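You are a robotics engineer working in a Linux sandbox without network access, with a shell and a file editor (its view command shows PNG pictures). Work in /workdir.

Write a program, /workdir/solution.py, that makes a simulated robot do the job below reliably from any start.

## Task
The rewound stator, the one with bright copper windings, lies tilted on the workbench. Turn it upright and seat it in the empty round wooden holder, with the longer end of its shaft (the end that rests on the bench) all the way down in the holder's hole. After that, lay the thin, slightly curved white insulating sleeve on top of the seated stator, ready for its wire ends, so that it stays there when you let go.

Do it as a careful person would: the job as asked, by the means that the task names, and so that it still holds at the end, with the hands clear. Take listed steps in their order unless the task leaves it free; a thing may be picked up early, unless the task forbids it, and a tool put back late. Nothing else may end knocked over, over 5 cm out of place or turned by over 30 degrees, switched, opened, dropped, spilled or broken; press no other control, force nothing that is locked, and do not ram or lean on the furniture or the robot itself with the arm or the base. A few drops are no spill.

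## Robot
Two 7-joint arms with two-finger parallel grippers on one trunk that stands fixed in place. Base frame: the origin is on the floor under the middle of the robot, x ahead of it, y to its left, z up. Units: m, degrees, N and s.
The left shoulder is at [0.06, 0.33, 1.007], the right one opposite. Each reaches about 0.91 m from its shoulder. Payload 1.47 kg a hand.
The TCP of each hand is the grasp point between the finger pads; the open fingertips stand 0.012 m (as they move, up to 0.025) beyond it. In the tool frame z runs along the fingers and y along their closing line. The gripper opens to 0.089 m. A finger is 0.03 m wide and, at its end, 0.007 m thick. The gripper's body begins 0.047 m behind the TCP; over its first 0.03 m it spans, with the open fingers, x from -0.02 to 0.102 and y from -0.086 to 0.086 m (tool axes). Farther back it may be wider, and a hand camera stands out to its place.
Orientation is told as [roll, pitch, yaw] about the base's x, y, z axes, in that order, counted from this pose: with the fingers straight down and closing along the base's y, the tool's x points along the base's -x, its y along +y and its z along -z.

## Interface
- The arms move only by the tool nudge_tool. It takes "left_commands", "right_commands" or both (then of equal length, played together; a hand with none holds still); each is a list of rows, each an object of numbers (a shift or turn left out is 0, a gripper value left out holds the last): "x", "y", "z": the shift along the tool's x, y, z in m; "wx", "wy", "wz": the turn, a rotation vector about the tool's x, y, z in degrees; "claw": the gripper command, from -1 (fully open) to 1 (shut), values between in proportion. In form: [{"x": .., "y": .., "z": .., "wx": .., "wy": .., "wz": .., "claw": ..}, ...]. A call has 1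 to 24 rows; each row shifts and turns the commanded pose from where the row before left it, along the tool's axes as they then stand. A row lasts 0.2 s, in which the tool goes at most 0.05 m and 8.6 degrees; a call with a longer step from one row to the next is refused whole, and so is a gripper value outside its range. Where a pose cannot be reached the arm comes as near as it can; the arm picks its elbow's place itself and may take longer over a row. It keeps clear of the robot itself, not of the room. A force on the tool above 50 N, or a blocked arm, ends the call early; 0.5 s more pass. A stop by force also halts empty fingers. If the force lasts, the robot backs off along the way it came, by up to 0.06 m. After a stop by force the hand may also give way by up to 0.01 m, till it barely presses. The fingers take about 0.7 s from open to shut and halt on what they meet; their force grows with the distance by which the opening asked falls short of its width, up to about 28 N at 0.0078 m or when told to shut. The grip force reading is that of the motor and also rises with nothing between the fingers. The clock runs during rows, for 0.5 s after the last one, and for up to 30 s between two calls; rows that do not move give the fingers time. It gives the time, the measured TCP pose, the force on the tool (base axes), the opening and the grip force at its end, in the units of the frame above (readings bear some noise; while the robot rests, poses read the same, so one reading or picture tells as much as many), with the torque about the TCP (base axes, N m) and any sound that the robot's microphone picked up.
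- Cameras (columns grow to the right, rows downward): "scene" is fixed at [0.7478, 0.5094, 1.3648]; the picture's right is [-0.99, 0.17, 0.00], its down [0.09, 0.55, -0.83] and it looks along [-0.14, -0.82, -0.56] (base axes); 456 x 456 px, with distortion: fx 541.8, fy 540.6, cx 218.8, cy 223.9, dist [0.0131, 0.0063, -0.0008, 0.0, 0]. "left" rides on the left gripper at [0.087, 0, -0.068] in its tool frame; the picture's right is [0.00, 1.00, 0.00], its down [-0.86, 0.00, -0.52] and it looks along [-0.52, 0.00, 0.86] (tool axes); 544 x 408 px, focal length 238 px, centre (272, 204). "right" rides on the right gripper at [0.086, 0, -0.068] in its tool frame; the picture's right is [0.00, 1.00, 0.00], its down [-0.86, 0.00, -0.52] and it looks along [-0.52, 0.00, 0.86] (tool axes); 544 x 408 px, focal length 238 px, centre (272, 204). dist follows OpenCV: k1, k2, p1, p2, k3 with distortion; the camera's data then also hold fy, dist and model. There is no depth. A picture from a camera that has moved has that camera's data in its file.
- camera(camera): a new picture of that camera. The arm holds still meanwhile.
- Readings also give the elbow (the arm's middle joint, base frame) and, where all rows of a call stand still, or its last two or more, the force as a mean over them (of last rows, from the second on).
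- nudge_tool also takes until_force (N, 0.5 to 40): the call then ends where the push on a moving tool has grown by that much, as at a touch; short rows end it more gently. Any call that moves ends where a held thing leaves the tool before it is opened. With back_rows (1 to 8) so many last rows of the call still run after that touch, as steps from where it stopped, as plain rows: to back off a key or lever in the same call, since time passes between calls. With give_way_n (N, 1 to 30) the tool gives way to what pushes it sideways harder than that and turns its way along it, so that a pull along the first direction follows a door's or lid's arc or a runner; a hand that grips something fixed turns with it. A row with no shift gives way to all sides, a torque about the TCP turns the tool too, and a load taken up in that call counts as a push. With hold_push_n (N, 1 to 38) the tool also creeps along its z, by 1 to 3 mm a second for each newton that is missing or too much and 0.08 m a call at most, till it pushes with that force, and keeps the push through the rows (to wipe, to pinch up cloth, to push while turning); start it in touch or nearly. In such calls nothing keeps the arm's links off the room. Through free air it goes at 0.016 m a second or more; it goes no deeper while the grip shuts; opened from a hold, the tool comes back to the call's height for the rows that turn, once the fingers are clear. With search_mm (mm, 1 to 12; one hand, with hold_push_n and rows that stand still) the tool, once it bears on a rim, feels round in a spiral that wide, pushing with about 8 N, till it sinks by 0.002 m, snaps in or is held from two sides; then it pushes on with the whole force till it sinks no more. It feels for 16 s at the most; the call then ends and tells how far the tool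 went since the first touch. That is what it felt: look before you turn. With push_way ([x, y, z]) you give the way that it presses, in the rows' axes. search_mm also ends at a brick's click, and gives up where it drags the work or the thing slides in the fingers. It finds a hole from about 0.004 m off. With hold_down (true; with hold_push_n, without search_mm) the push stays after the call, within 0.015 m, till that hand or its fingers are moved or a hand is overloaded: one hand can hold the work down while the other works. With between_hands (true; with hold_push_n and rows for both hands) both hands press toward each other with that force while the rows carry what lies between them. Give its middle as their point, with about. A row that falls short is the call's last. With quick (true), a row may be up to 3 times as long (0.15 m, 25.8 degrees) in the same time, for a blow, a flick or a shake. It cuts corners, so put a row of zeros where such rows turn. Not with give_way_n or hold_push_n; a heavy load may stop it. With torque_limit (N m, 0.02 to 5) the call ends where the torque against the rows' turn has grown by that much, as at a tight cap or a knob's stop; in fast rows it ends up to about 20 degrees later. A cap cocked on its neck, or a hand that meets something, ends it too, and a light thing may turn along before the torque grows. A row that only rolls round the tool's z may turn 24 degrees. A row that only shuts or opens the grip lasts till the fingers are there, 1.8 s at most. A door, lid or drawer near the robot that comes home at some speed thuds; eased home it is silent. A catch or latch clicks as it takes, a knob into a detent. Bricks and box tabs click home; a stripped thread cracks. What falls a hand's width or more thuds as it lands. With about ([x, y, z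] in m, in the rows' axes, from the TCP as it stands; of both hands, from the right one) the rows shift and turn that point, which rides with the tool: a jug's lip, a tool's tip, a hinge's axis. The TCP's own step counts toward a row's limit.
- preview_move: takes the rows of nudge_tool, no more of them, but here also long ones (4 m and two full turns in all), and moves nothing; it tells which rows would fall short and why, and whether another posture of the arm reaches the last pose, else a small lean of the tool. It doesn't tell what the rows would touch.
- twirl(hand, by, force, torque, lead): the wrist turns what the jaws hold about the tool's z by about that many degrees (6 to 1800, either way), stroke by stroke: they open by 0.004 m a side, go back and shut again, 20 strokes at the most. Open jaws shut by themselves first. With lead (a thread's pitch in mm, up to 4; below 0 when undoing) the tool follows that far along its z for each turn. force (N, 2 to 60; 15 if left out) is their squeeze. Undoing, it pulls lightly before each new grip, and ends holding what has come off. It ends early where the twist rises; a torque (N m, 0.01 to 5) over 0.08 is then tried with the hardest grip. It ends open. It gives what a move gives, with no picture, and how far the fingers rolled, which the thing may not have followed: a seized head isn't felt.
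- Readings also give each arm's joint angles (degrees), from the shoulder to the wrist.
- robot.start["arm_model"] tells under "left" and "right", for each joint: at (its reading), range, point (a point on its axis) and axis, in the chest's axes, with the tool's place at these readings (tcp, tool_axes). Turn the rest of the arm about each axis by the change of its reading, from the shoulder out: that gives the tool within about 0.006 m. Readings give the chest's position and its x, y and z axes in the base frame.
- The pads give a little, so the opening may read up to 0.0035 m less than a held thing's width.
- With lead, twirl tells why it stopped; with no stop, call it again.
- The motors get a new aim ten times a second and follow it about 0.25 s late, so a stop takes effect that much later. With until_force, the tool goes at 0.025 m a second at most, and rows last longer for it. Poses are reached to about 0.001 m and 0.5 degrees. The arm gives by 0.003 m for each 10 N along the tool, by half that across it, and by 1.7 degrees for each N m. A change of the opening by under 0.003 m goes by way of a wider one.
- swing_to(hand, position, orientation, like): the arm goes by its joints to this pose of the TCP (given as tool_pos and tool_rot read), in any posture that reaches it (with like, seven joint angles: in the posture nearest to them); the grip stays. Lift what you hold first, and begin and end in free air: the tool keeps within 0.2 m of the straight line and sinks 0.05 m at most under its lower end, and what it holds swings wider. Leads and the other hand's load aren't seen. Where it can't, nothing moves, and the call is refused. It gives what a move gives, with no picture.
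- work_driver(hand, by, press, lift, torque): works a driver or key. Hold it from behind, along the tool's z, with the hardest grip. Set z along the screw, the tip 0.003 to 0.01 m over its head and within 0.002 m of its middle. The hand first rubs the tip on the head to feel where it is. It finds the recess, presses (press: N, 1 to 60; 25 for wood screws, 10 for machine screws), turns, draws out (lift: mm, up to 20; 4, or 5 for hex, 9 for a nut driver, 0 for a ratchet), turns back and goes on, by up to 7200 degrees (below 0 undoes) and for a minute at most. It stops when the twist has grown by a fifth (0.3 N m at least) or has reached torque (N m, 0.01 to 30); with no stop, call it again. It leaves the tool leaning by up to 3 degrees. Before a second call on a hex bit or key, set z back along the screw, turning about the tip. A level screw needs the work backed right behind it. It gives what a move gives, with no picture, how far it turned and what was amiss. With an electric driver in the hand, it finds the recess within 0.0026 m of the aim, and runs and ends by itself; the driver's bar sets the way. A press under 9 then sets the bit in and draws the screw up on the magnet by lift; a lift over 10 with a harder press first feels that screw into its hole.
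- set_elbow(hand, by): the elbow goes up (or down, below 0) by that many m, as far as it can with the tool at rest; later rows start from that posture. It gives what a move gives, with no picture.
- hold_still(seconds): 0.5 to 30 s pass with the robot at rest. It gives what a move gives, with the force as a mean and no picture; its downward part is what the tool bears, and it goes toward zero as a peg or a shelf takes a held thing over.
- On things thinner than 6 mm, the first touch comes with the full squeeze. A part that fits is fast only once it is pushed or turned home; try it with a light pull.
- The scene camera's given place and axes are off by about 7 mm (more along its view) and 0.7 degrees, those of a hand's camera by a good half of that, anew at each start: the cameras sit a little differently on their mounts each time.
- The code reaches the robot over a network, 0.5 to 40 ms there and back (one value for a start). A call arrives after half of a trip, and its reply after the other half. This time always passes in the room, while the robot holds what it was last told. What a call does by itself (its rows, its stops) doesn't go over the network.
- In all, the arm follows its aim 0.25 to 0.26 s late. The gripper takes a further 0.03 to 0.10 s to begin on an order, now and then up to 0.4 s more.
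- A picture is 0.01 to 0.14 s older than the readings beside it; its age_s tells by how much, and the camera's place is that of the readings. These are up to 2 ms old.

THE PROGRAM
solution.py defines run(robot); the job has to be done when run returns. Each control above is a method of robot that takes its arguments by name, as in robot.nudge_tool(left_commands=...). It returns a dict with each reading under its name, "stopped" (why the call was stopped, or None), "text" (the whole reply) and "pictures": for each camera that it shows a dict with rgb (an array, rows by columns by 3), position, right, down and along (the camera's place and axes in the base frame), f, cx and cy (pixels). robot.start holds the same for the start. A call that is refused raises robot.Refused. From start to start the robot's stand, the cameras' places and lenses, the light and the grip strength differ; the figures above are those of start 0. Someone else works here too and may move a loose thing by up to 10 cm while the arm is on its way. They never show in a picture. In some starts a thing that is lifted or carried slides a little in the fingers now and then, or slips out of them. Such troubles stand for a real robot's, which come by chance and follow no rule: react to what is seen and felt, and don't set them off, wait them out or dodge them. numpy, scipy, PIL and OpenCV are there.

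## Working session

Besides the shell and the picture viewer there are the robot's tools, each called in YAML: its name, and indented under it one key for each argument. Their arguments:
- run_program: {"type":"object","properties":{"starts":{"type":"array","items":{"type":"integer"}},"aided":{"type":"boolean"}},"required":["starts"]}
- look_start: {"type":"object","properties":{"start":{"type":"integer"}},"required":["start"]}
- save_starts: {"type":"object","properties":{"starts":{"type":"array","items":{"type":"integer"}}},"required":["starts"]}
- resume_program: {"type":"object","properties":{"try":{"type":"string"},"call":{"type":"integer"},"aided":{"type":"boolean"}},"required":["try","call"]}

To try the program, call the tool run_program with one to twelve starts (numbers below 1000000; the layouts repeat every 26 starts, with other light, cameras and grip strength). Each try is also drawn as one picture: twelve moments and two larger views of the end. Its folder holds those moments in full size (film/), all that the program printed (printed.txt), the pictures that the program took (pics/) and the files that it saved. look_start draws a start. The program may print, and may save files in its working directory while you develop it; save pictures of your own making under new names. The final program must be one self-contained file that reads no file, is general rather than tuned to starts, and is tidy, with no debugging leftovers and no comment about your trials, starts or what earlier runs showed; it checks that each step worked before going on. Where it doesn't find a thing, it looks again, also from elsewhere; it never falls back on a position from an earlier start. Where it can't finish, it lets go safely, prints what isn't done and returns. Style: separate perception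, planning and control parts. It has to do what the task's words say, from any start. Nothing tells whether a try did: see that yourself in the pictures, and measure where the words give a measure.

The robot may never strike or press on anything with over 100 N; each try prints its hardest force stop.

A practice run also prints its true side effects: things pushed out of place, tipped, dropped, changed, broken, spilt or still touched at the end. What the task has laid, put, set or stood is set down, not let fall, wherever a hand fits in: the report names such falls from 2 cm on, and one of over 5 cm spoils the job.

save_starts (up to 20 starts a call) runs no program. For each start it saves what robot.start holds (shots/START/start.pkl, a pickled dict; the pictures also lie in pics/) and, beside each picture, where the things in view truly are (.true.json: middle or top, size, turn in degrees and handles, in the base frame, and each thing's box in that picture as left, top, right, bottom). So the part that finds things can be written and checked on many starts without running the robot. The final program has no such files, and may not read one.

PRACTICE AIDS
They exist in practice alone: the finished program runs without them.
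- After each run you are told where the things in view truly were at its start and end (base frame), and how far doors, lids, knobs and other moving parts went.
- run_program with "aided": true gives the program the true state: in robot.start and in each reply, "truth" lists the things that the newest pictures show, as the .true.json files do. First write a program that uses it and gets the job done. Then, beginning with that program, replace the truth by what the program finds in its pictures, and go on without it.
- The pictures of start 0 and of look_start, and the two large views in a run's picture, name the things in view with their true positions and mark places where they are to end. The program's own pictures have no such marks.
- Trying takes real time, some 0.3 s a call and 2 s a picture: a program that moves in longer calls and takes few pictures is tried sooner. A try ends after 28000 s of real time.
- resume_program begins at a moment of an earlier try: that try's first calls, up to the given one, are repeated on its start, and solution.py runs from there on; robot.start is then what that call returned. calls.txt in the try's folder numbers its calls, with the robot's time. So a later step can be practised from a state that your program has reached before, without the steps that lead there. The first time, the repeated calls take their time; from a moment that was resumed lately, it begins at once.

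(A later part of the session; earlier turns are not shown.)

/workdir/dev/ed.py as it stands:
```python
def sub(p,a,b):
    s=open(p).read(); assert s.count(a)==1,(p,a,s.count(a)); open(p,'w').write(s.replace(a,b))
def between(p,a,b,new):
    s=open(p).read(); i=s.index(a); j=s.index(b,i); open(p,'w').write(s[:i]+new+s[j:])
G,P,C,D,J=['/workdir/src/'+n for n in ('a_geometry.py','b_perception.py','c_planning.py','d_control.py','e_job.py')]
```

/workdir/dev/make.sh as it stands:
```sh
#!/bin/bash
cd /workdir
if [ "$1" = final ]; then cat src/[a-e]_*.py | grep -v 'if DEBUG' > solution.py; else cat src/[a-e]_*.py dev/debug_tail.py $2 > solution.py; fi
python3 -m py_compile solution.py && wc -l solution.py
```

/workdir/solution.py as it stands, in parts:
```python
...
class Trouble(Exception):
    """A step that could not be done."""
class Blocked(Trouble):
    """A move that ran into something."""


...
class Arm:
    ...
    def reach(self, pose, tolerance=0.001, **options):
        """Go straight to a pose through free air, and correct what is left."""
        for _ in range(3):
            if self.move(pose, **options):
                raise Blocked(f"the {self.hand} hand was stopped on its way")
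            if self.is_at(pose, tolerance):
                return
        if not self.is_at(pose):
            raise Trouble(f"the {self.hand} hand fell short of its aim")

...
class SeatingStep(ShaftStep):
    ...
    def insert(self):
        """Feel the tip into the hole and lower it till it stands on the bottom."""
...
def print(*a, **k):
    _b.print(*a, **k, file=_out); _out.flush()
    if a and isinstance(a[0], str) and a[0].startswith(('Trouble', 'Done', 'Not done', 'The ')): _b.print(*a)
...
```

```bash
cd /workdir; grep -a -B14 -A1 "fell short of its aim" runs/051_start6/out.txt | cut -c1-260 | head -50; echo; grep -a -B16 "Trouble: the stator slipped" runs/051_start6/out.txt | cut -c1-260 | tail -36
```

```text
# 184 284.4 swing r 0 [519, -360, 1100] [6, -29, -9, 136, -4, 37, -1] w 0.0886 Fz -0.7 
# 185 285.3 nudge r 2 [521, -360, 1100] [6, -28, -9, 136, -4, 37, -1] w 0.0886 Fz 0.2 
# 186 288.1 swing l 0 [659, -17, 952] [14, 25, 23, 108, 54, 0, 39] w 0.0889 Fz -0.6 
# 187 289.4 nudge l 2 [661, -19, 938] [12, 28, 25, 107, 55, -2, 37] w 0.0889 Fz 1.1 
# 188 290.1 nudge l 1 [661, -19, 938] [12, 28, 25, 107, 55, -2, 37] w 0.0889 Fz 0.2 
# 189 camera left holderfit 0.7 offset [0.1, -2.0, 0.0]
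# 190 292.6 swing r 0 [821, -226, 951] [7, 46, 2, 61, -6, 49, -36] w 0.0886 Fz 0.1 
# 191 295.9 nudge r 4 [839, -225, 889] [7, 55, 2, 56, -6, 45, -35] w 0.0886 Fz 0.6 
# 192 296.7 nudge r 1 [839, -225, 889] [7, 55, 2, 56, -6, 45, -35] w 0.0886 Fz -0.3 
# 193 camera right still 0.72 1.1 # 194 298.0 nudge r 1 [839, -225, 889] [7, 54, 2, 57, -6, 45, -35] w 0.0501 Fz 0.3 
# 195 301.2 nudge r 13 [864, -223, 844] [7, 68, 2, 40, -6, 48, -36] w 0.0501 Fz 3.4 
# 196 302.3 nudge r 3 [864, -222, 844] [8, 67, 2, 42, -6, 46, -35] w 0.0505 Fz 8.2 
# 197 303.4 nudge r 3 [863, -222, 844] [7, 67, 2, 42, -6, 46, -36] w 0.0505 Fz 14.5 
# 198 305.1 nudge r 5 [836, -225, 875] [7, 56, 3, 55, -6, 47, -35] w 0.0498 Fz -0.6 
Trouble: the right hand fell short of its aim.
# 199 306.1 nudge l 2 [658, -18, 950] [14, 25, 23, 107, 54, 0, 39] w 0.0889 Fz -0.5 
--
# 237 359.4 swing r 0 [520, -361, 1100] [6, -29, -10, 136, -4, 37, -1] w 0.0889 Fz 0.5 
# 238 360.3 nudge r 2 [519, -359, 1099] [6, -29, -9, 136, -4, 37, 0] w 0.0889 Fz 0.1 
# 239 362.3 swing l 0 [659, -17, 950] [14, 25, 22, 107, 55, 0, 38] w 0.0889 Fz 0.6 
# 240 363.6 nudge l 2 [663, -19, 938] [12, 28, 25, 106, 56, -2, 36] w 0.0889 Fz 0.3 
# 241 364.3 nudge l 1 [662, -19, 937] [12, 28, 25, 106, 56, -2, 36] w 0.0889 Fz 0.2 
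# 242 camera left holderfit 0.7 offset [0.4, -1.1, 0.0]
# 243 366.7 swing r 0 [821, -226, 950] [7, 47, 3, 60, -6, 50, -35] w 0.0889 Fz -0.4 
# 244 369.9 nudge r 4 [840, -224, 889] [7, 55, 2, 56, -6, 45, -35] w 0.0889 Fz 0.7 
# 245 370.7 nudge r 1 [840, -224, 889] [7, 55, 2, 56, -6, 45, -35] w 0.0889 Fz 0.3 
# 246 camera right still 0.73 0.8 # 247 372.0 nudge r 1 [840, -224, 889] [7, 55, 2, 56, -6, 45, -35] w 0.0498 Fz -0.3 
# 248 375.0 nudge r 12 [863, -222, 843] [7, 67, 2, 42, -6, 47, -35] w 0.0498 Fz 4.0 
# 249 375.9 nudge r 2 [863, -222, 843] [7, 67, 2, 41, -6, 48, -35] w 0.0506 Fz 7.4 
# 250 376.9 nudge r 2 [863, -222, 843] [7, 67, 2, 42, -6, 47, -35] w 0.0507 Fz 10.2 
# 251 378.4 nudge r 5 [836, -227, 878] [6, 56, 3, 56, -6, 46, -35] w 0.05 Fz 1.2 
Trouble: the right hand fell short of its aim.
# 252 379.3 nudge l 2 [659, -17, 950] [14, 25, 22, 107, 55, 0, 39] w 0.0889 Fz -1.2 

# 114 176.4 nudge l 1 [694, -24, 937] [9, 33, 24, 97, 51, 10, 30] w 0.0889 Fz -0.2 
# 115 camera left holderfit 0.69 offset [0.2, -0.4, 0.0]
# 116 179.3 swing r 0 [709, -261, 950] [-42, 28, 51, 108, -19, 25, -106] w 0.0887 Fz -0.5 
# 117 182.8 nudge r 4 [729, -258, 884] [-34, 36, 42, 105, -26, 18, -102] w 0.0887 Fz -0.7 
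# 118 183.5 nudge r 1 [729, -258, 885] [-34, 36, 42, 105, -26, 18, -102] w 0.0887 Fz 0.2 
# 119 camera right still 0.58 0.9 # 120 184.9 nudge r 1 [729, -258, 885] [-34, 36, 42, 105, -26, 18, -102] w 0.0499 Fz -1.3 
# 121 187.8 nudge r 12 [753, -249, 839] [-26, 44, 34, 99, -30, 15, -99] w 0.0499 Fz 0.2 
# 122 188.8 nudge r 2 [755, -246, 839] [-26, 44, 36, 98, -29, 16, -100] w 0.0499 Fz 0.0 
# 123 189.7 nudge r 2 [755, -248, 839] [-26, 44, 35, 98, -29, 16, -100] w 0.0499 Fz -0.7 
# 124 190.9 nudge r 1 [754, -248, 839] [-26, 44, 35, 98, -30, 16, -100] w 0.0149 Fz 0.0 
# 125 192.0 nudge r 1 [754, -248, 839] [-26, 44, 35, 98, -30, 16, -100] w 0.0502 Fz 0.4 
# 126 192.9 nudge r 2 [753, -245, 840] [-26, 44, 35, 98, -29, 16, -100] w 0.0502 Fz 0.3 
# 127 194.1 nudge r 1 [753, -245, 840] [-26, 44, 35, 98, -29, 16, -100] w 0.0119 Fz -0.3 
# 128 198.6 nudge r 24 [798, -275, 897] [-28, 46, 37, 86, 2, 26, -58] w 0.0 Fz -0.5 stopped in row 20 (right hand): the held thing left the tool; the comm
# 129 200.1 nudge r 1 [798, -275, 897] [-28, 46, 37, 86, 2, 26, -58] w 0.0502 Fz 0.8 
# 130 201.7 nudge r 5 [799, -275, 942] [-28, 43, 38, 84, 3, 31, -56] w 0.0502 Fz 0.6 
Trouble: the stator slipped out of the fingers.
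--
# 291 434.9 nudge r 2 [520, -360, 1100] [6, -28, -9, 136, -3, 37, -2] w 0.0889 Fz -0.8 
# 292 436.9 swing l 0 [659, -18, 951] [14, 25, 23, 107, 55, 0, 39] w 0.0889 Fz -0.9 
# 293 438.9 nudge l 2 [662, -19, 937] [13, 28, 25, 106, 55, -2, 36] w 0.0889 Fz 0.3 
# 294 439.7 nudge l 1 [662, -19, 936] [13, 28, 25, 106, 55, -2, 36] w 0.0889 Fz -0.2 
# 295 camera left holderfit 0.69 offset [0.1, -1.6, 0.0]
# 296 442.2 swing r 0 [822, -226, 950] [7, 47, 2, 60, -6, 50, -35] w 0.0889 Fz -0.5 
# 297 445.5 nudge r 4 [840, -224, 888] [7, 55, 2, 56, -6, 46, -35] w 0.0889 Fz -0.4 
# 298 446.2 nudge r 1 [840, -224, 888] [7, 55, 2, 56, -6, 46, -35] w 0.0889 Fz 0.8 
# 299 camera right still 0.75 1.4 # 300 447.8 nudge r 1 [840, -224, 888] [7, 55, 2, 56, -6, 46, -35] w 0.0498 Fz -0.4 
# 301 450.7 nudge r 12 [862, -222, 839] [7, 68, 2, 41, -6, 48, -35] w 0.0495 Fz 0.1 
# 302 451.7 nudge r 2 [863, -224, 839] [7, 67, 2, 42, -6, 47, -36] w 0.05 Fz 1.1 
# 303 452.6 nudge r 2 [862, -222, 839] [7, 68, 2, 41, -6, 48, -36] w 0.05 Fz -0.6 
# 304 453.8 nudge r 1 [862, -222, 840] [7, 68, 2, 41, -6, 48, -36] w 0.0116 Fz 0.2 
# 305 458.3 nudge r 21 [793, -282, 891] [-46, 65, 62, 106, 0, -24, -61] w 0.0001 Fz -1.0 stopped in row 20 (right hand): the held thing left the tool; the comm
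# 306 459.4 nudge r 1 [793, -281, 892] [-46, 65, 62, 106, 0, -23, -61] w 0.0505 Fz -1.1 
# 307 460.9 nudge r 5 [793, -280, 938] [-47, 58, 62, 107, 3, -20, -58] w 0.0505 Fz -0.1 
Trouble: the stator slipped out of the fingers.
```

```bash
cd /workdir; cat > dev/e12.py <<'EOF'
import sys; sys.path.insert(0,'dev')
from ed import *
sub(D, 'raise Trouble(f"the {self.hand} hand fell short of its aim")', 'raise Blocked(f"the {self.hand} hand fell short of its aim")')
sub(G, '"""A move that ran into something."""', '"""A move that was stopped or held back."""')
EOF
python3 dev/e12.py; dev/make.sh final; grep -n -i -E "debug|note\(|truth|pickle|open\(" solution.py; awk 'length > 115 {print FILENAME": "FNR": "length}' solution.py; python3 -m pyflakes solution.py 2>&1 | head; cat > dev/unused.py <<'EOF'
import ast, re, collections
src = open('solution.py').read(); tree = ast.parse(src)
defs = set()
for n in ast.walk(tree):
    if isinstance(n, (ast.FunctionDef, ast.ClassDef)): defs.add(n.name)
for n in tree.body:
    if isinstance(n, ast.Assign):
        for t in n.targets:
            for m in ast.walk(t):
                if isinstance(m, ast.Name): defs.add(m.id)
    if isinstance(n, (ast.Import, ast.ImportFrom)):
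        for a in n.names: defs.add(a.asname or a.name)
words = collections.Counter(re.findall(r'\w+', src))
print('unused:', [d for d in defs if words[d] < 2])
for f in ast.walk(tree):
    if isinstance(f, ast.FunctionDef):
        stores = {m.id for m in ast.walk(f) if isinstance(m, ast.Name) and isinstance(m.ctx, ast.Store)} | {a.arg for a in f.args.args}
        loads = {m.id for m in ast.walk(f) if isinstance(m, ast.Name) and isinstance(m.ctx, ast.Load)}
        if stores - loads - {'_', 'self'}: print(f.name, stores - loads - {'_', 'self'})
EOF
python3 dev/unused.py
```

```text
1681 solution.py
python3.13: No module named pyflakes
unused: []
```

run_program:
  starts: [136,137,138,139,140,141,142,143]

```text
start 136: the program ran to its end; ended at 238 s after 142 calls; force stops 0; side effects: none; picture: runs/052_start136/film.png
truly, at the start (base frame, m): rewound stator middle [0.768, -0.284, 0.799], turned 98.0 degrees; right stator holder hole top [0.775, -0.16, 0.766], turned -90.0 degrees; curved glass sleeve middle [0.739, -0.051, 0.762]; slot paper middle [0.762, 0.101, 0.76], turned -2.0 degrees; paper press lever middle [0.806, 0.1, 0.813], turned to -0.0 degrees (shut 0.0, open 31.0); taped mixer shell middle [0.78, 0.251, 0.805], turned -90.0 degrees; slot paper middle [0.791, 0.008, 0.76], turned -122.0 degrees
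truly, at the end (base frame, m): rewound stator middle [0.775, -0.161, 0.827], turned 110.0 degrees; right stator holder hole top [0.775, -0.16, 0.766], turned -90.0 degrees; curved glass sleeve middle [0.776, -0.193, 0.855]; taped mixer shell middle [0.78, 0.251, 0.805], turned -90.0 degrees; green screwdriver middle [0.789, -0.428, 0.768], turned 43.0 degrees; combination pliers middle [0.788, -0.475, 0.768], turned -98.0 degrees
truly, parts that move: paper press lever turns from 0 (shut) to 31 (open) degrees: -0 at the start, -0 to -0 on the way, -0 at the end; red wire stripper handle turns from 10 (shut) to -14 (open) degrees: 0 at the start, 0 to 0 on the way, 0 at the end; cream motor shaft turns from 0 (shut) to 360 (open) degrees: -0 at the start, -0 to -0 on the way, -0 at the end; grey motor shaft turns from 0 (shut) to 360 (open) degrees: 0.1 at the start, 0.1 to 0.1 on the way, 0.1 at the end; fan stand spindle turns from 0 (shut) to 360 (open) degrees: -0 at the start, -0 to -0 on the way, -0 at the end; combination pliers handle turns from -1 (shut) to 28 (open) degrees: -0 at the start, -0 to -0 on the way, -0 at the end; speed switch stem turns from 0 (shut) to 135 (open) degrees: 0 at the start, 0 to 0 on the way, 0 at the end
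Done: the stator is seated and the sleeve lies on top of it.

start 137: the program ran to its end; ended at 242 s after 141 calls; force stops 0; side effects: none; picture: runs/052_start137/film.png
truly, at the start (base frame, m): rewound stator middle [0.768, -0.234, 0.799], turned 98.0 degrees; right stator holder hole top [0.775, -0.11, 0.766], turned -90.0 degrees; curved glass sleeve middle [0.739, -0.001, 0.762]
truly, at the end (base frame, m): rewound stator middle [0.775, -0.11, 0.827], turned 115.0 degrees; right stator holder hole top [0.775, -0.11, 0.766], turned -90.0 degrees; curved glass sleeve middle [0.778, -0.143, 0.855]; taped mixer shell middle [0.78, 0.301, 0.805], turned -90.0 degrees; green screwdriver middle [0.789, -0.378, 0.768], turned 43.0 degrees; combination pliers middle [0.788, -0.425, 0.768], turned -98.0 degrees; combination pliers handle middle [0.801, -0.451, 0.768], turned to -0.0 degrees (shut -1.0, open 28.0)
truly, parts that move: combination pliers handle turns from -1 (shut) to 28 (open) degrees: -0 at the start, -0 to -0 on the way, -0 at the end; paper press lever turns from 0 (shut) to 31 (open) degrees: -0 at the start, -0 to -0 on the way, -0 at the end; red wire stripper handle turns from 10 (shut) to -14 (open) degrees: 0 at the start, 0 to 0 on the way, 0 at the end; grey motor shaft turns from 0 (shut) to 360 (open) degrees: 0.1 at the start, 0.1 to 0.1 on the way, 0.1 at the end; green long-nose pliers handle turns from 2 (shut) to -22 (open) degrees: -0 at the start, -0 to -0 on the way, -0 at the end; fan stand spindle turns from 0 (shut) to 360 (open) degrees: -0 at the start, -0 to -0 on the way, -0 at the end; speed switch stem turns from 0 (shut) to 135 (open) degrees: 0 at the start, 0 to 0 on the way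, 0 at the end
Done: the stator is seated and the sleeve lies on top of it.

start 138: the program ran to its end; ended at 242 s after 142 calls; force stops 0; side effects: none; picture: runs/052_start138/film.png
truly, at the start (base frame, m): rewound stator middle [0.718, -0.234, 0.799], turned 98.0 degrees; right stator holder hole top [0.725, -0.11, 0.766], turned -90.0 degrees; curved glass sleeve middle [0.689, -0.001, 0.762]; paper press lever middle [0.756, 0.15, 0.813], turned to -0.0 degrees (shut 0.0, open 31.0); slot paper middle [0.712, 0.151, 0.76], turned -2.0 degrees; taped mixer shell middle [0.73, 0.301, 0.805], turned -90.0 degrees; slot paper middle [0.741, 0.058, 0.76], turned -122.0 degrees; slot paper press middle [0.791, 0.157, 0.793], turned -90.0 degrees; red wire stripper middle [0.759, 0.22, 0.765], turned -142.0 degrees; slot paper middle [0.772, 0.094, 0.76], turned -102.0 degrees; slot paper middle [0.776, 0.089, 0.761], turned -102.0 degrees; red wire stripper handle middle [0.78, 0.209, 0.764], turned to 0.0 degrees (shut 10.0, open -14.0)
truly, at the end (base frame, m): rewound stator middle [0.724, -0.11, 0.827], turned 116.0 degrees; right stator holder hole top [0.725, -0.11, 0.766], turned -90.0 degrees; curved glass sleeve middle [0.732, -0.136, 0.856]; taped mixer shell middle [0.73, 0.301, 0.805], turned -90.0 degrees; green screwdriver middle [0.739, -0.378, 0.768], turned 43.0 degrees; combination pliers middle [0.738, -0.425, 0.768], turned -98.0 degrees; combination pliers handle middle [0.751, -0.451, 0.768], turned to -0.0 degrees (shut -1.0, open 28.0); paper press lever middle [0.756, 0.15, 0.813], turned to -0.0 degrees (shut 0.0, open 31.0); red wire stripper middle [0.759, 0.22, 0.765], turned -142.0 degrees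; red screwdriver middle [0.822, -0.398, 0.773], turned 55.0 degrees; slot paper middle [0.712, 0.151, 0.76], turned -2.0 degrees; red wire stripper handle middle [0.78, 0.209, 0.764], turned to 0.0 degrees (shut 10.0, open -14.0)
truly, parts that move: paper press lever turns from 0 (shut) to 31 (open) degrees: -0 at the start, -0 to -0 on the way, -0 at the end; red wire stripper handle turns from 10 (shut) to -14 (open) degrees: 0 at the start, 0 to 0 on the way, 0 at the end; combination pliers handle turns from -1 (shut) to 28 (open) degrees: -0 at the start, -0 to -0 on the way, -0 at the end; grey motor shaft turns from 0 (shut) to 360 (open) degrees: 0.1 at the start, 0.1 to 0.1 on the way, 0.1 at the end; fan stand spindle turns from 0 (shut) to 360 (open) degrees: -0 at the start, -0 to -0 on the way, -0 at the end; speed switch stem turns from 0 (shut) to 135 (open) degrees: 0 at the start, 0 to 0 on the way, 0 at the end
Done: the stator is seated and the sleeve lies on top of it.

start 139: the program ran to its end; ended at 241 s after 142 calls; force stops 0; side effects: none; picture: runs/052_start139/film.png
truly, at the start (base frame, m): rewound stator middle [0.768, -0.284, 0.799], turned 98.0 degrees; right stator holder hole top [0.775, -0.16, 0.766], turned -90.0 degrees; curved glass sleeve middle [0.739, -0.051, 0.762]
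truly, at the end (base frame, m): rewound stator middle [0.776, -0.159, 0.827], turned 111.0 degrees; right stator holder hole top [0.775, -0.16, 0.766], turned -90.0 degrees; curved glass sleeve middle [0.773, -0.183, 0.855]; taped mixer shell middle [0.78, 0.251, 0.805], turned -90.0 degrees; green screwdriver middle [0.789, -0.428, 0.768], turned 43.0 degrees; combination pliers middle [0.788, -0.475, 0.768], turned -98.0 degrees
truly, parts that move: paper press lever turns from 0 (shut) to 31 (open) degrees: -0 at the start, -0 to -0 on the way, -0 at the end; red wire stripper handle turns from 10 (shut) to -14 (open) degrees: 0 at the start, 0 to 0 on the way, 0 at the end; cream motor shaft turns from 0 (shut) to 360 (open) degrees: -0 at the start, -0 to -0 on the way, -0 at the end; grey motor shaft turns from 0 (shut) to 360 (open) degrees: 0.1 at the start, 0.1 to 0.1 on the way, 0.1 at the end; fan stand spindle turns from 0 (shut) to 360 (open) degrees: -0 at the start, -0 to -0 on the way, -0 at the end; green long-nose pliers handle turns from 2 (shut) to -22 (open) degrees: -0 at the start, -0 to -0 on the way, -0 at the end; combination pliers handle turns from -1 (shut) to 28 (open) degrees: -0 at the start, -0 to -0 on the way, -0 at the end; speed switch stem turns from 0 (shut) to 135 (open) degrees: 0 at the start, 0 to 0 on the way, 0 at the end
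Done: the stator is seated and the sleeve lies on top of it.

start 140: the program ran to its end; ended at 242 s after 146 calls; force stops 0; side effects: none; picture: runs/052_start140/film.png
truly, at the start (base frame, m): rewound stator middle [0.768, -0.234, 0.799], turned 98.0 degrees; right stator holder hole top [0.775, -0.11, 0.766], turned -90.0 degrees; curved glass sleeve middle [0.739, -0.001, 0.762]
truly, at the end (base frame, m): rewound stator middle [0.775, -0.109, 0.827], turned 114.0 degrees; right stator holder hole top [0.775, -0.11, 0.766], turned -90.0 degrees; curved glass sleeve middle [0.787, -0.131, 0.855]; taped mixer shell middle [0.78, 0.301, 0.805], turned -90.0 degrees; green screwdriver middle [0.789, -0.378, 0.768], turned 43.0 degrees; combination pliers middle [0.788, -0.425, 0.768], turned -98.0 degrees; combination pliers handle middle [0.801, -0.451, 0.768], turned to -0.0 degrees (shut -1.0, open 28.0)
truly, parts that move: combination pliers handle turns from -1 (shut) to 28 (open) degrees: -0 at the start, -0 to -0 on the way, -0 at the end; paper press lever turns from 0 (shut) to 31 (open) degrees: -0 at the start, -0 to -0 on the way, -0 at the end; red wire stripper handle turns from 10 (shut) to -14 (open) degrees: 0 at the start, 0 to 0 on the way, 0 at the end; grey motor shaft turns from 0 (shut) to 360 (open) degrees: 0.1 at the start, 0.1 to 0.1 on the way, 0.1 at the end; fan stand spindle turns from 0 (shut) to 360 (open) degrees: -0 at the start, -0 to -0 on the way, -0 at the end; speed switch stem turns from 0 (shut) to 135 (open) degrees: 0 at the start, 0 to 0 on the way, 0 at the end
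Done: the stator is seated and the sleeve lies on top of it.

start 141: the program ran to its end; ended at 239 s after 145 calls; force stops 0; side effects: none; picture: runs/052_start141/film.png
truly, at the start (base frame, m): rewound stator middle [0.718, -0.234, 0.799], turned 98.0 degrees; right stator holder hole top [0.725, -0.11, 0.766], turned -90.0 degrees; curved glass sleeve middle [0.689, -0.001, 0.762]; paper press lever middle [0.756, 0.15, 0.813], turned to -0.0 degrees (shut 0.0, open 31.0); slot paper middle [0.712, 0.151, 0.76], turned -2.0 degrees; slot paper middle [0.741, 0.058, 0.76], turned -122.0 degrees; taped mixer shell middle [0.73, 0.301, 0.805], turned -90.0 degrees; slot paper middle [0.772, 0.094, 0.76], turned -102.0 degrees; slot paper press middle [0.791, 0.157, 0.793], turned -90.0 degrees; slot paper middle [0.776, 0.089, 0.761], turned -102.0 degrees; wooden stator holder middle [0.725, -0.11, 0.785], turned -90.0 degrees; red wire stripper middle [0.759, 0.22, 0.765], turned -142.0 degrees; red wire stripper handle middle [0.78, 0.209, 0.764], turned to 0.0 degrees (shut 10.0, open -14.0)
truly, at the end (base frame, m): rewound stator middle [0.724, -0.11, 0.827], turned 115.0 degrees; right stator holder hole top [0.724, -0.11, 0.766], turned -90.0 degrees; curved glass sleeve middle [0.725, -0.13, 0.853]; taped mixer shell middle [0.73, 0.301, 0.805], turned -90.0 degrees; green screwdriver middle [0.739, -0.378, 0.768], turned 43.0 degrees; right stator wire end middle [0.692, -0.096, 0.859]; combination pliers middle [0.738, -0.425, 0.768], turned -98.0 degrees; combination pliers handle middle [0.751, -0.451, 0.768], turned to -0.0 degrees (shut -1.0, open 28.0); paper press lever middle [0.756, 0.15, 0.813], turned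 to -0.0 degrees (shut 0.0, open 31.0); red wire stripper middle [0.759, 0.22, 0.765], turned -142.0 degrees; red screwdriver middle [0.822, -0.398, 0.773], turned 55.0 degrees; slot paper middle [0.712, 0.151, 0.76], turned -2.0 degrees
truly, parts that move: paper press lever turns from 0 (shut) to 31 (open) degrees: -0 at the start, -0 to -0 on the way, -0 at the end; red wire stripper handle turns from 10 (shut) to -14 (open) degrees: 0 at the start, 0 to 0 on the way, 0 at the end; combination pliers handle turns from -1 (shut) to 28 (open) degrees: -0 at the start, -0 to -0 on the way, -0 at the end; grey motor shaft turns from 0 (shut) to 360 (open) degrees: 0.1 at the start, 0.1 to 0.1 on the way, 0.1 at the end; green long-nose pliers handle turns from 2 (shut) to -22 (open) degrees: -0 at the start, -0 to -0 on the way, -0 at the end; fan stand spindle turns from 0 (shut) to 360 (open) degrees: -0 at the start, -0 to -0 on the way, -0 at the end; speed switch stem turns from 0 (shut) to 135 (open) degrees: 0 at the start, 0 to 0 on the way, 0 at the end
Done: the stator is seated and the sleeve lies on top of it.

start 142: the program ran to its end; ended at 251 s after 148 calls; force stops 0; side effects: none; picture: runs/052_start142/film.png
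truly, at the start (base frame, m): rewound stator middle [0.768, -0.284, 0.799], turned 98.0 degrees; right stator holder hole top [0.775, -0.16, 0.766], turned -90.0 degrees; curved glass sleeve middle [0.739, -0.051, 0.762]; wooden stator holder middle [0.775, -0.16, 0.785], turned -90.0 degrees
truly, at the end (base frame, m): rewound stator middle [0.777, -0.161, 0.827], turned 112.0 degrees; right stator holder hole top [0.775, -0.16, 0.766], turned -90.0 degrees; curved glass sleeve middle [0.776, -0.192, 0.855]; taped mixer shell middle [0.78, 0.251, 0.805], turned -90.0 degrees; green screwdriver middle [0.789, -0.428, 0.768], turned 43.0 degrees; combination pliers middle [0.788, -0.475, 0.768], turned -98.0 degrees
truly, parts that move: paper press lever turns from 0 (shut) to 31 (open) degrees: -0 at the start, -0 to -0 on the way, -0 at the end; red wire stripper handle turns from 10 (shut) to -14 (open) degrees: 0 at the start, 0 to 0 on the way, 0 at the end; cream motor shaft turns from 0 (shut) to 360 (open) degrees: -0 at the start, -0 to -0 on the way, -0 at the end; grey motor shaft turns from 0 (shut) to 360 (open) degrees: 0.1 at the start, 0.1 to 0.1 on the way, 0.1 at the end; fan stand spindle turns from 0 (shut) to 360 (open) degrees: -0 at the start, -0 to -0 on the way, -0 at the end; green long-nose pliers handle turns from 2 (shut) to -22 (open) degrees: -0 at the start, -0 to -0 on the way, -0 at the end; combination pliers handle turns from -1 (shut) to 28 (open) degrees: -0 at the start, -0 to -0 on the way, -0 at the end; speed switch stem turns from 0 (shut) to 135 (open) degrees: 0 at the start, 0 to 0 on the way, 0 at the end
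Done: the stator is seated and the sleeve lies on top of it.

start 143: the program ran to its end; ended at 244 s after 144 calls; force stops 0; side effects: none; picture: runs/052_start143/film.png
truly, at the start (base frame, m): rewound stator middle [0.768, -0.234, 0.799], turned 98.0 degrees; right stator holder hole top [0.775, -0.11, 0.766], turned -90.0 degrees; curved glass sleeve middle [0.739, -0.001, 0.762]
truly, at the end (base frame, m): rewound stator middle [0.775, -0.108, 0.827], turned 113.0 degrees; right stator holder hole top [0.775, -0.11, 0.766], turned -90.0 degrees; curved glass sleeve middle [0.774, -0.135, 0.855]; taped mixer shell middle [0.78, 0.301, 0.805], turned -90.0 degrees; green screwdriver middle [0.789, -0.378, 0.768], turned 43.0 degrees; combination pliers middle [0.788, -0.425, 0.768], turned -98.0 degrees; combination pliers handle middle [0.801, -0.451, 0.768], turned to -0.0 degrees (shut -1.0, open 28.0)
truly, parts that move: combination pliers handle turns from -1 (shut) to 28 (open) degrees: -0 at the start, -0 to -0 on the way, -0 at the end; paper press lever turns from 0 (shut) to 31 (open) degrees: -0 at the start, -0 to -0 on the way, -0 at the end; red wire stripper handle turns from 10 (shut) to -14 (open) degrees: 0 at the start, 0 to 0 on the way, 0 at the end; grey motor shaft turns from 0 (shut) to 360 (open) degrees: 0.1 at the start, 0.1 to 0.1 on the way, 0.1 at the end; fan stand spindle turns from 0 (shut) to 360 (open) degrees: -0 at the start, -0 to -0 on the way, -0 at the end; speed switch stem turns from 0 (shut) to 135 (open) degrees: 0 at the start, 0 to 0 on the way, 0 at the end; green long-nose pliers handle turns from 2 (shut) to -22 (open) degrees: -0 at the start, -0 to -0 on the way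, -0 at the end
Done: the stator is seated and the sleeve lies on top of it.
```

```bash
cd /workdir; ls runs/052_start136/pics | tail -8; cat > dev/ends.py <<'EOF'
import sys, glob, json, numpy as np
from PIL import Image
tiles=[]
for d in sorted(glob.glob(f'runs/{sys.argv[1]}_start*')):
    rs=sorted(glob.glob(d+'/pics/*_right.png')); 
    im=Image.open(rs[-1]).convert('RGB'); w,h=im.size
    tiles.append(im.crop((w//2-75,h//2-75,w//2+75,h//2+75)).resize((300,300),Image.LANCZOS))
cols=4; rows=-(-len(tiles)//cols)
sheet=Image.new('RGB',(300*cols,300*rows))
for i,t in enumerate(tiles): sheet.paste(t,(300*(i%cols),300*(i//cols)))
sheet.save('view/ends.png')
EOF
tail -12 runs/052_start136/calls.txt | cut -c1-150
```

```text
136_right.json
136_right.png
147_right.json
147_right.png
158_right.json
158_right.png
162_right.json
162_right.png
131 227.3 s nudge_tool
132 228.0 s nudge_tool
133 228.0 s camera
134 229.7 s swing_to
135 230.6 s nudge_tool
136 231.3 s nudge_tool
137 231.3 s camera
138 233.0 s swing_to
139 233.9 s nudge_tool
140 234.8 s nudge_tool
141 236.6 s swing_to
142 237.6 s nudge_tool
```

```bash
cd /workdir; python3 dev/ends.py 052
```

```text
(no output)
```

View /workdir/view/ends.png

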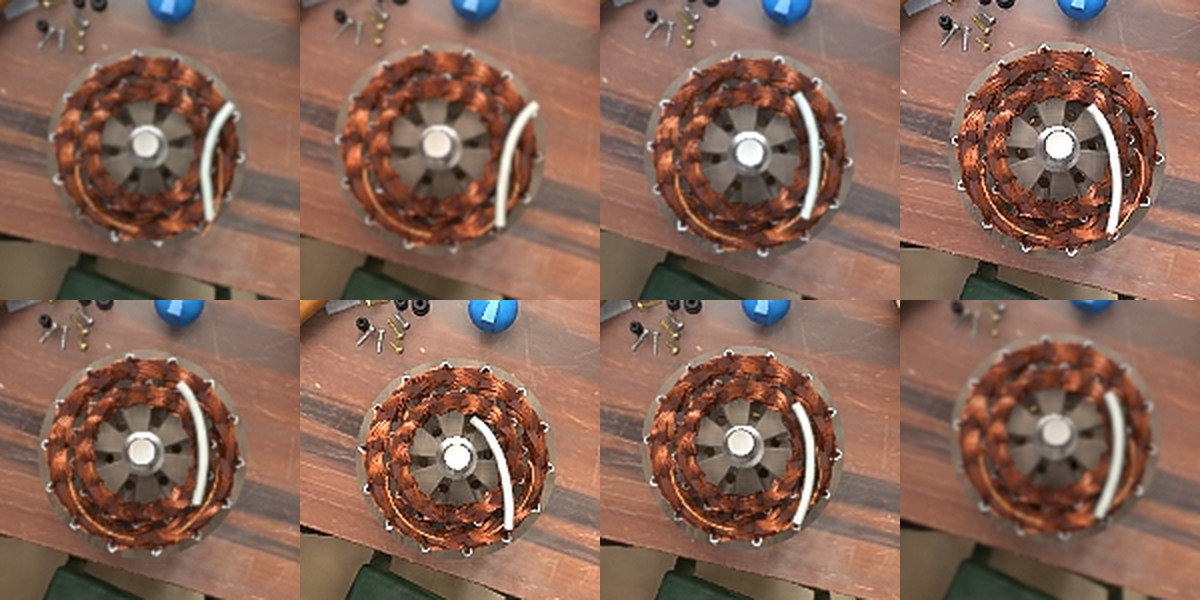

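run_program:
  starts: [144,145,146,147,148,149,150,151]

```text
start 144: the program ran to its end; ended at 242 s after 141 calls; force stops 0; side effects: none; picture: runs/053_start144/film.png
truly, at the start (base frame, m): rewound stator middle [0.718, -0.234, 0.799], turned 98.0 degrees; right stator holder hole top [0.725, -0.11, 0.766], turned -90.0 degrees; curved glass sleeve middle [0.689, -0.001, 0.762]; paper press lever middle [0.756, 0.15, 0.813], turned to -0.0 degrees (shut 0.0, open 31.0); slot paper middle [0.712, 0.151, 0.76], turned -2.0 degrees; slot paper middle [0.741, 0.058, 0.76], turned -122.0 degrees; taped mixer shell middle [0.73, 0.301, 0.805], turned -90.0 degrees; slot paper press middle [0.791, 0.157, 0.793], turned -90.0 degrees; slot paper middle [0.772, 0.094, 0.76], turned -102.0 degrees; slot paper middle [0.776, 0.089, 0.761], turned -102.0 degrees; red wire stripper middle [0.759, 0.22, 0.765], turned -142.0 degrees; wooden stator holder middle [0.725, -0.11, 0.785], turned -90.0 degrees; red wire stripper handle middle [0.78, 0.209, 0.764], turned to 0.0 degrees (shut 10.0, open -14.0)
truly, at the end (base frame, m): rewound stator middle [0.724, -0.11, 0.827], turned 116.0 degrees; right stator holder hole top [0.725, -0.11, 0.766], turned -90.0 degrees; curved glass sleeve middle [0.732, -0.131, 0.855]; green screwdriver middle [0.739, -0.378, 0.768], turned 43.0 degrees; combination pliers middle [0.738, -0.425, 0.768], turned -98.0 degrees; combination pliers handle middle [0.751, -0.451, 0.768], turned to -0.0 degrees (shut -1.0, open 28.0); paper press lever middle [0.756, 0.15, 0.813], turned to -0.0 degrees (shut 0.0, open 31.0); red screwdriver middle [0.822, -0.398, 0.773], turned 55.0 degrees; slot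 paper middle [0.712, 0.151, 0.76], turned -2.0 degrees
truly, parts that move: paper press lever turns from 0 (shut) to 31 (open) degrees: -0 at the start, -0 to -0 on the way, -0 at the end; red wire stripper handle turns from 10 (shut) to -14 (open) degrees: 0 at the start, 0 to 0 on the way, 0 at the end; combination pliers handle turns from -1 (shut) to 28 (open) degrees: -0 at the start, -0 to -0 on the way, -0 at the end; grey motor shaft turns from 0 (shut) to 360 (open) degrees: 0.1 at the start, 0.1 to 0.1 on the way, 0.1 at the end; fan stand spindle turns from 0 (shut) to 360 (open) degrees: -0 at the start, -0 to -0 on the way, -0 at the end; speed switch stem turns from 0 (shut) to 135 (open) degrees: 0 at the start, 0 to 0 on the way, 0 at the end
Done: the stator is seated and the sleeve lies on top of it.

start 145: the program ran to its end; ended at 426 s after 268 calls; force stops 0; side effects: none; picture: runs/053_start145/film.png
truly, at the start (base frame, m): rewound stator middle [0.768, -0.284, 0.799], turned 98.0 degrees; right stator holder hole top [0.775, -0.16, 0.766], turned -90.0 degrees; curved glass sleeve middle [0.739, -0.051, 0.762]
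truly, at the end (base frame, m): rewound stator middle [0.774, -0.161, 0.827], turned 108.0 degrees; right stator holder hole top [0.775, -0.16, 0.766], turned -90.0 degrees; curved glass sleeve middle [0.776, -0.186, 0.855]; taped mixer shell middle [0.78, 0.251, 0.805], turned -90.0 degrees; green screwdriver middle [0.789, -0.428, 0.768], turned 43.0 degrees; combination pliers middle [0.788, -0.475, 0.768], turned -98.0 degrees
truly, parts that move: paper press lever turns from 0 (shut) to 31 (open) degrees: -0 at the start, -0 to -0 on the way, -0 at the end; red wire stripper handle turns from 10 (shut) to -14 (open) degrees: 0 at the start, 0 to 0 on the way, 0 at the end; grey motor shaft turns from 0 (shut) to 360 (open) degrees: 0.1 at the start, 0.1 to 0.1 on the way, 0.1 at the end; cream motor shaft turns from 0 (shut) to 360 (open) degrees: -0 at the start, -0 to -0 on the way, -0 at the end; fan stand spindle turns from 0 (shut) to 360 (open) degrees: -0 at the start, -0 to -0 on the way, -0 at the end; green long-nose pliers handle turns from 2 (shut) to -22 (open) degrees: -0 at the start, -0 to -0 on the way, -0 at the end; combination pliers handle turns from -1 (shut) to 28 (open) degrees: -0 at the start, -0 to -0 on the way, -0 at the end; speed switch stem turns from 0 (shut) to 135 (open) degrees: 0 at the start, 0 to 0 on the way, 0 at the end
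Trouble: the stator slipped out of the fingers.
Trouble: the stator slipped out of the fingers.
Done: the stator is seated and the sleeve lies on top of it.

start 146: the program ran to its end; ended at 242 s after 144 calls; force stops 0; side effects: none; picture: runs/053_start146/film.png
truly, at the start (base frame, m): rewound stator middle [0.768, -0.234, 0.799], turned 98.0 degrees; right stator holder hole top [0.775, -0.11, 0.766], turned -90.0 degrees; curved glass sleeve middle [0.739, -0.001, 0.762]; green screwdriver middle [0.789, -0.378, 0.768], turned 43.0 degrees; slot paper middle [0.762, 0.151, 0.76], turned -2.0 degrees; paper press lever middle [0.806, 0.15, 0.813], turned to -0.0 degrees (shut 0.0, open 31.0); combination pliers middle [0.788, -0.425, 0.768], turned -98.0 degrees
truly, at the end (base frame, m): rewound stator middle [0.775, -0.111, 0.827], turned 115.0 degrees; right stator holder hole top [0.775, -0.11, 0.766], turned -90.0 degrees; curved glass sleeve middle [0.776, -0.137, 0.855]; taped mixer shell middle [0.78, 0.301, 0.805], turned -90.0 degrees; green screwdriver middle [0.789, -0.378, 0.768], turned 43.0 degrees; combination pliers middle [0.788, -0.425, 0.768], turned -98.0 degrees; combination pliers handle middle [0.801, -0.451, 0.768], turned to -0.0 degrees (shut -1.0, open 28.0)
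truly, parts that move: paper press lever turns from 0 (shut) to 31 (open) degrees: -0 at the start, -0 to -0 on the way, -0 at the end; combination pliers handle turns from -1 (shut) to 28 (open) degrees: -0 at the start, -0 to -0 on the way, -0 at the end; red wire stripper handle turns from 10 (shut) to -14 (open) degrees: 0 at the start, 0 to 0 on the way, 0 at the end; grey motor shaft turns from 0 (shut) to 360 (open) degrees: 0.1 at the start, 0.1 to 0.1 on the way, 0.1 at the end; fan stand spindle turns from 0 (shut) to 360 (open) degrees: -0 at the start, -0 to -0 on the way, -0 at the end; speed switch stem turns from 0 (shut) to 135 (open) degrees: 0 at the start, 0 to 0 on the way, 0 at the end; green long-nose pliers handle turns from 2 (shut) to -22 (open) degrees: -0 at the start, -0 to -0 on the way, -0 at the end
Done: the stator is seated and the sleeve lies on top of it.

start 147: the program ran to its end; ended at 240 s after 146 calls; force stops 0; side effects: none; picture: runs/053_start147/film.png
truly, at the start (base frame, m): rewound stator middle [0.718, -0.234, 0.799], turned 98.0 degrees; right stator holder hole top [0.725, -0.11, 0.766], turned -90.0 degrees; curved glass sleeve middle [0.689, -0.001, 0.762]; left stator wire end middle [0.735, -0.257, 0.836]; right stator wire end middle [0.728, -0.207, 0.836]; green screwdriver middle [0.739, -0.378, 0.768], turned 43.0 degrees; combination pliers middle [0.738, -0.425, 0.768], turned -98.0 degrees
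truly, at the end (base frame, m): rewound stator middle [0.724, -0.111, 0.827], turned 116.0 degrees; right stator holder hole top [0.725, -0.11, 0.766], turned -90.0 degrees; curved glass sleeve middle [0.729, -0.136, 0.856]; taped mixer shell middle [0.73, 0.301, 0.805], turned -90.0 degrees; green screwdriver middle [0.739, -0.378, 0.768], turned 43.0 degrees; combination pliers middle [0.738, -0.425, 0.768], turned -98.0 degrees; combination pliers handle middle [0.751, -0.451, 0.768], turned to -0.0 degrees (shut -1.0, open 28.0); paper press lever middle [0.756, 0.15, 0.813], turned to -0.0 degrees (shut 0.0, open 31.0); red wire stripper middle [0.759, 0.22, 0.765], turned -142.0 degrees; red screwdriver middle [0.822, -0.398, 0.773], turned 55.0 degrees; slot paper middle [0.712, 0.151, 0.76], turned -2.0 degrees
truly, parts that move: combination pliers handle turns from -1 (shut) to 28 (open) degrees: -0 at the start, -0 to -0 on the way, -0 at the end; paper press lever turns from 0 (shut) to 31 (open) degrees: -0 at the start, -0 to -0 on the way, -0 at the end; red wire stripper handle turns from 10 (shut) to -14 (open) degrees: 0 at the start, 0 to 0 on the way, 0 at the end; grey motor shaft turns from 0 (shut) to 360 (open) degrees: 0.1 at the start, 0.1 to 0.1 on the way, 0.1 at the end; fan stand spindle turns from 0 (shut) to 360 (open) degrees: -0 at the start, -0 to -0 on the way, -0 at the end; speed switch stem turns from 0 (shut) to 135 (open) degrees: 0 at the start, 0 to 0 on the way, 0 at the end
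Done: the stator is seated and the sleeve lies on top of it.

start 148: the program ran to its end; ended at 237 s after 147 calls; force stops 0; side effects: none; picture: runs/053_start148/film.png
truly, at the start (base frame, m): rewound stator middle [0.768, -0.284, 0.799], turned 98.0 degrees; right stator holder hole top [0.775, -0.16, 0.766], turned -90.0 degrees; curved glass sleeve middle [0.739, -0.051, 0.762]; slot paper middle [0.762, 0.101, 0.76], turned -2.0 degrees; paper press lever middle [0.806, 0.1, 0.813], turned to -0.0 degrees (shut 0.0, open 31.0); right stator wire end middle [0.778, -0.257, 0.836]; taped mixer shell middle [0.78, 0.251, 0.805], turned -90.0 degrees; left stator wire end middle [0.785, -0.307, 0.836]; slot paper middle [0.791, 0.008, 0.76], turned -122.0 degrees
truly, at the end (base frame, m): rewound stator middle [0.774, -0.161, 0.827], turned 109.0 degrees; right stator holder hole top [0.774, -0.161, 0.766], turned -90.0 degrees; curved glass sleeve middle [0.772, -0.194, 0.855]; right stator wire end middle [0.744, -0.145, 0.859]; taped mixer shell middle [0.78, 0.251, 0.805], turned -90.0 degrees; green screwdriver middle [0.789, -0.428, 0.768], turned 43.0 degrees; combination pliers middle [0.788, -0.475, 0.768], turned -98.0 degrees
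truly, parts that move: paper press lever turns from 0 (shut) to 31 (open) degrees: -0 at the start, -0 to -0 on the way, -0 at the end; red wire stripper handle turns from 10 (shut) to -14 (open) degrees: 0 at the start, 0 to 0 on the way, 0 at the end; cream motor shaft turns from 0 (shut) to 360 (open) degrees: -0 at the start, -0 to -0 on the way, -0 at the end; grey motor shaft turns from 0 (shut) to 360 (open) degrees: 0.1 at the start, 0.1 to 0.1 on the way, 0.1 at the end; fan stand spindle turns from 0 (shut) to 360 (open) degrees: -0 at the start, -0 to -0 on the way, -0 at the end; combination pliers handle turns from -1 (shut) to 28 (open) degrees: -0 at the start, -0 to -0 on the way, -0 at the end; speed switch stem turns from 0 (shut) to 135 (open) degrees: 0 at the start, 0 to 0 on the way, 0 at the end
Done: the stator is seated and the sleeve lies on top of it.

start 149: the program ran to its end; ended at 240 s after 143 calls; force stops 0; side effects: none; picture: runs/053_start149/film.png
truly, at the start (base frame, m): rewound stator middle [0.768, -0.234, 0.799], turned 98.0 degrees; right stator holder hole top [0.775, -0.11, 0.766], turned -90.0 degrees; curved glass sleeve middle [0.739, 0.0, 0.762]
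truly, at the end (base frame, m): rewound stator middle [0.774, -0.109, 0.827], turned 115.0 degrees; right stator holder hole top [0.775, -0.11, 0.766], turned -90.0 degrees; curved glass sleeve middle [0.776, -0.135, 0.855]; taped mixer shell middle [0.78, 0.301, 0.805], turned -90.0 degrees; green screwdriver middle [0.789, -0.378, 0.768], turned 43.0 degrees; combination pliers middle [0.788, -0.425, 0.768], turned -98.0 degrees; combination pliers handle middle [0.801, -0.45, 0.768], turned to -0.0 degrees (shut -1.0, open 28.0)
truly, parts that move: combination pliers handle turns from -1 (shut) to 28 (open) degrees: -0 at the start, -0 to -0 on the way, -0 at the end; paper press lever turns from 0 (shut) to 31 (open) degrees: -0 at the start, -0 to -0 on the way, -0 at the end; red wire stripper handle turns from 10 (shut) to -14 (open) degrees: 0 at the start, 0 to 0 on the way, 0 at the end; grey motor shaft turns from 0 (shut) to 360 (open) degrees: 0.1 at the start, 0.1 to 0.1 on the way, 0.1 at the end; fan stand spindle turns from 0 (shut) to 360 (open) degrees: -0 at the start, -0 to -0 on the way, -0 at the end; speed switch stem turns from 0 (shut) to 135 (open) degrees: 0 at the start, 0 to 0 on the way, 0 at the end; green long-nose pliers handle turns from 2 (shut) to -22 (open) degrees: -0 at the start, -0 to -0 on the way, -0 at the end
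Done: the stator is seated and the sleeve lies on top of it.

start 150: the program ran to its end; ended at 239 s after 142 calls; force stops 0; side effects: none; picture: runs/053_start150/film.png
truly, at the start (base frame, m): rewound stator middle [0.718, -0.234, 0.799], turned 98.0 degrees; right stator holder hole top [0.725, -0.11, 0.766], turned -90.0 degrees; curved glass sleeve middle [0.689, -0.001, 0.762]; paper press lever middle [0.756, 0.15, 0.813], turned to -0.0 degrees (shut 0.0, open 31.0); slot paper middle [0.712, 0.151, 0.76], turned -2.0 degrees; slot paper middle [0.741, 0.058, 0.76], turned -122.0 degrees; rusty screw middle [0.756, 0.116, 0.762], turned -30.0 degrees; taped mixer shell middle [0.73, 0.301, 0.805], turned -90.0 degrees; slot paper middle [0.772, 0.094, 0.76], turned -102.0 degrees; slot paper press middle [0.791, 0.157, 0.793], turned -90.0 degrees; slot paper middle [0.776, 0.089, 0.761], turned -102.0 degrees; wooden stator holder middle [0.725, -0.11, 0.785], turned -90.0 degrees; red wire stripper middle [0.759, 0.22, 0.765], turned -142.0 degrees; red wire stripper handle middle [0.78, 0.209, 0.764], turned to 0.0 degrees (shut 10.0, open -14.0); steel screw middle [0.784, -0.026, 0.762], turned 154.0 degrees; small rubber foot middle [0.791, -0.021, 0.764], turned -90.0 degrees
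truly, at the end (base frame, m): rewound stator middle [0.726, -0.109, 0.827], turned 116.0 degrees; right stator holder hole top [0.725, -0.11, 0.766], turned -90.0 degrees; curved glass sleeve middle [0.736, -0.135, 0.855]; taped mixer shell middle [0.73, 0.301, 0.805], turned -90.0 degrees; green screwdriver middle [0.739, -0.378, 0.768], turned 43.0 degrees; right stator wire end middle [0.694, -0.096, 0.859]; combination pliers middle [0.738, -0.425, 0.768], turned -98.0 degrees; combination pliers handle middle [0.751, -0.451, 0.768], turned to -0.0 degrees (shut -1.0, open 28.0); paper press lever middle [0.756, 0.15, 0.813], turned to -0.0 degrees (shut 0.0, open 31.0); red screwdriver middle [0.822, -0.398, 0.773], turned 55.0 degrees; red wire stripper middle [0.759, 0.22, 0.765], turned -142.0 degrees; slot paper middle [0.712, 0.151, 0.76], turned -2.0 degrees
truly, parts that move: paper press lever turns from 0 (shut) to 31 (open) degrees: -0 at the start, -0 to -0 on the way, -0 at the end; red wire stripper handle turns from 10 (shut) to -14 (open) degrees: 0 at the start, 0 to 0 on the way, 0 at the end; combination pliers handle turns from -1 (shut) to 28 (open) degrees: -0 at the start, -0 to -0 on the way, -0 at the end; grey motor shaft turns from 0 (shut) to 360 (open) degrees: 0.1 at the start, 0.1 to 0.1 on the way, 0.1 at the end; fan stand spindle turns from 0 (shut) to 360 (open) degrees: -0 at the start, -0 to -0 on the way, -0 at the end; speed switch stem turns from 0 (shut) to 135 (open) degrees: 0 at the start, 0 to 0 on the way, 0 at the end
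Done: the stator is seated and the sleeve lies on top of it.

start 151: the program ran to its end; ended at 235 s after 143 calls; force stops 0; side effects: none; picture: runs/053_start151/film.png
truly, at the start (base frame, m): rewound stator middle [0.718, -0.234, 0.799], turned 98.0 degrees; right stator holder hole top [0.725, -0.11, 0.766], turned -90.0 degrees; curved glass sleeve middle [0.689, -0.001, 0.762]
truly, at the end (base frame, m): rewound stator middle [0.724, -0.109, 0.827], turned 116.0 degrees; right stator holder hole top [0.725, -0.11, 0.766], turned -90.0 degrees; curved glass sleeve middle [0.73, -0.133, 0.856]; taped mixer shell middle [0.73, 0.301, 0.805], turned -90.0 degrees; green screwdriver middle [0.739, -0.378, 0.768], turned 43.0 degrees; combination pliers middle [0.738, -0.425, 0.768], turned -98.0 degrees; combination pliers handle middle [0.751, -0.451, 0.768], turned to -0.0 degrees (shut -1.0, open 28.0); paper press lever middle [0.756, 0.15, 0.813], turned to -0.0 degrees (shut 0.0, open 31.0); red screwdriver middle [0.822, -0.398, 0.773], turned 55.0 degrees; red wire stripper middle [0.759, 0.22, 0.765], turned -142.0 degrees; slot paper middle [0.712, 0.151, 0.76], turned -2.0 degrees
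truly, parts that move: combination pliers handle turns from -1 (shut) to 28 (open) degrees: -0 at the start, -0 to -0 on the way, -0 at the end; paper press lever turns from 0 (shut) to 31 (open) degrees: -0 at the start, -0 to -0 on the way, -0 at the end; grey motor shaft turns from 0 (shut) to 360 (open) degrees: 0.1 at the start, 0.1 to 0.1 on the way, 0.1 at the end; red wire stripper handle turns from 10 (shut) to -14 (open) degrees: 0 at the start, 0 to 0 on the way, 0 at the end; green long-nose pliers handle turns from 2 (shut) to -22 (open) degrees: -0 at the start, -0 to -0 on the way, -0 at the end; fan stand spindle turns from 0 (shut) to 360 (open) degrees: -0 at the start, -0 to -0 on the way, -0 at the end; speed switch stem turns from 0 (shut) to 135 (open) degrees: 0 at the start, 0 to 0 on the way, 0 at the end
Done: the stator is seated and the sleeve lies on top of it.
```

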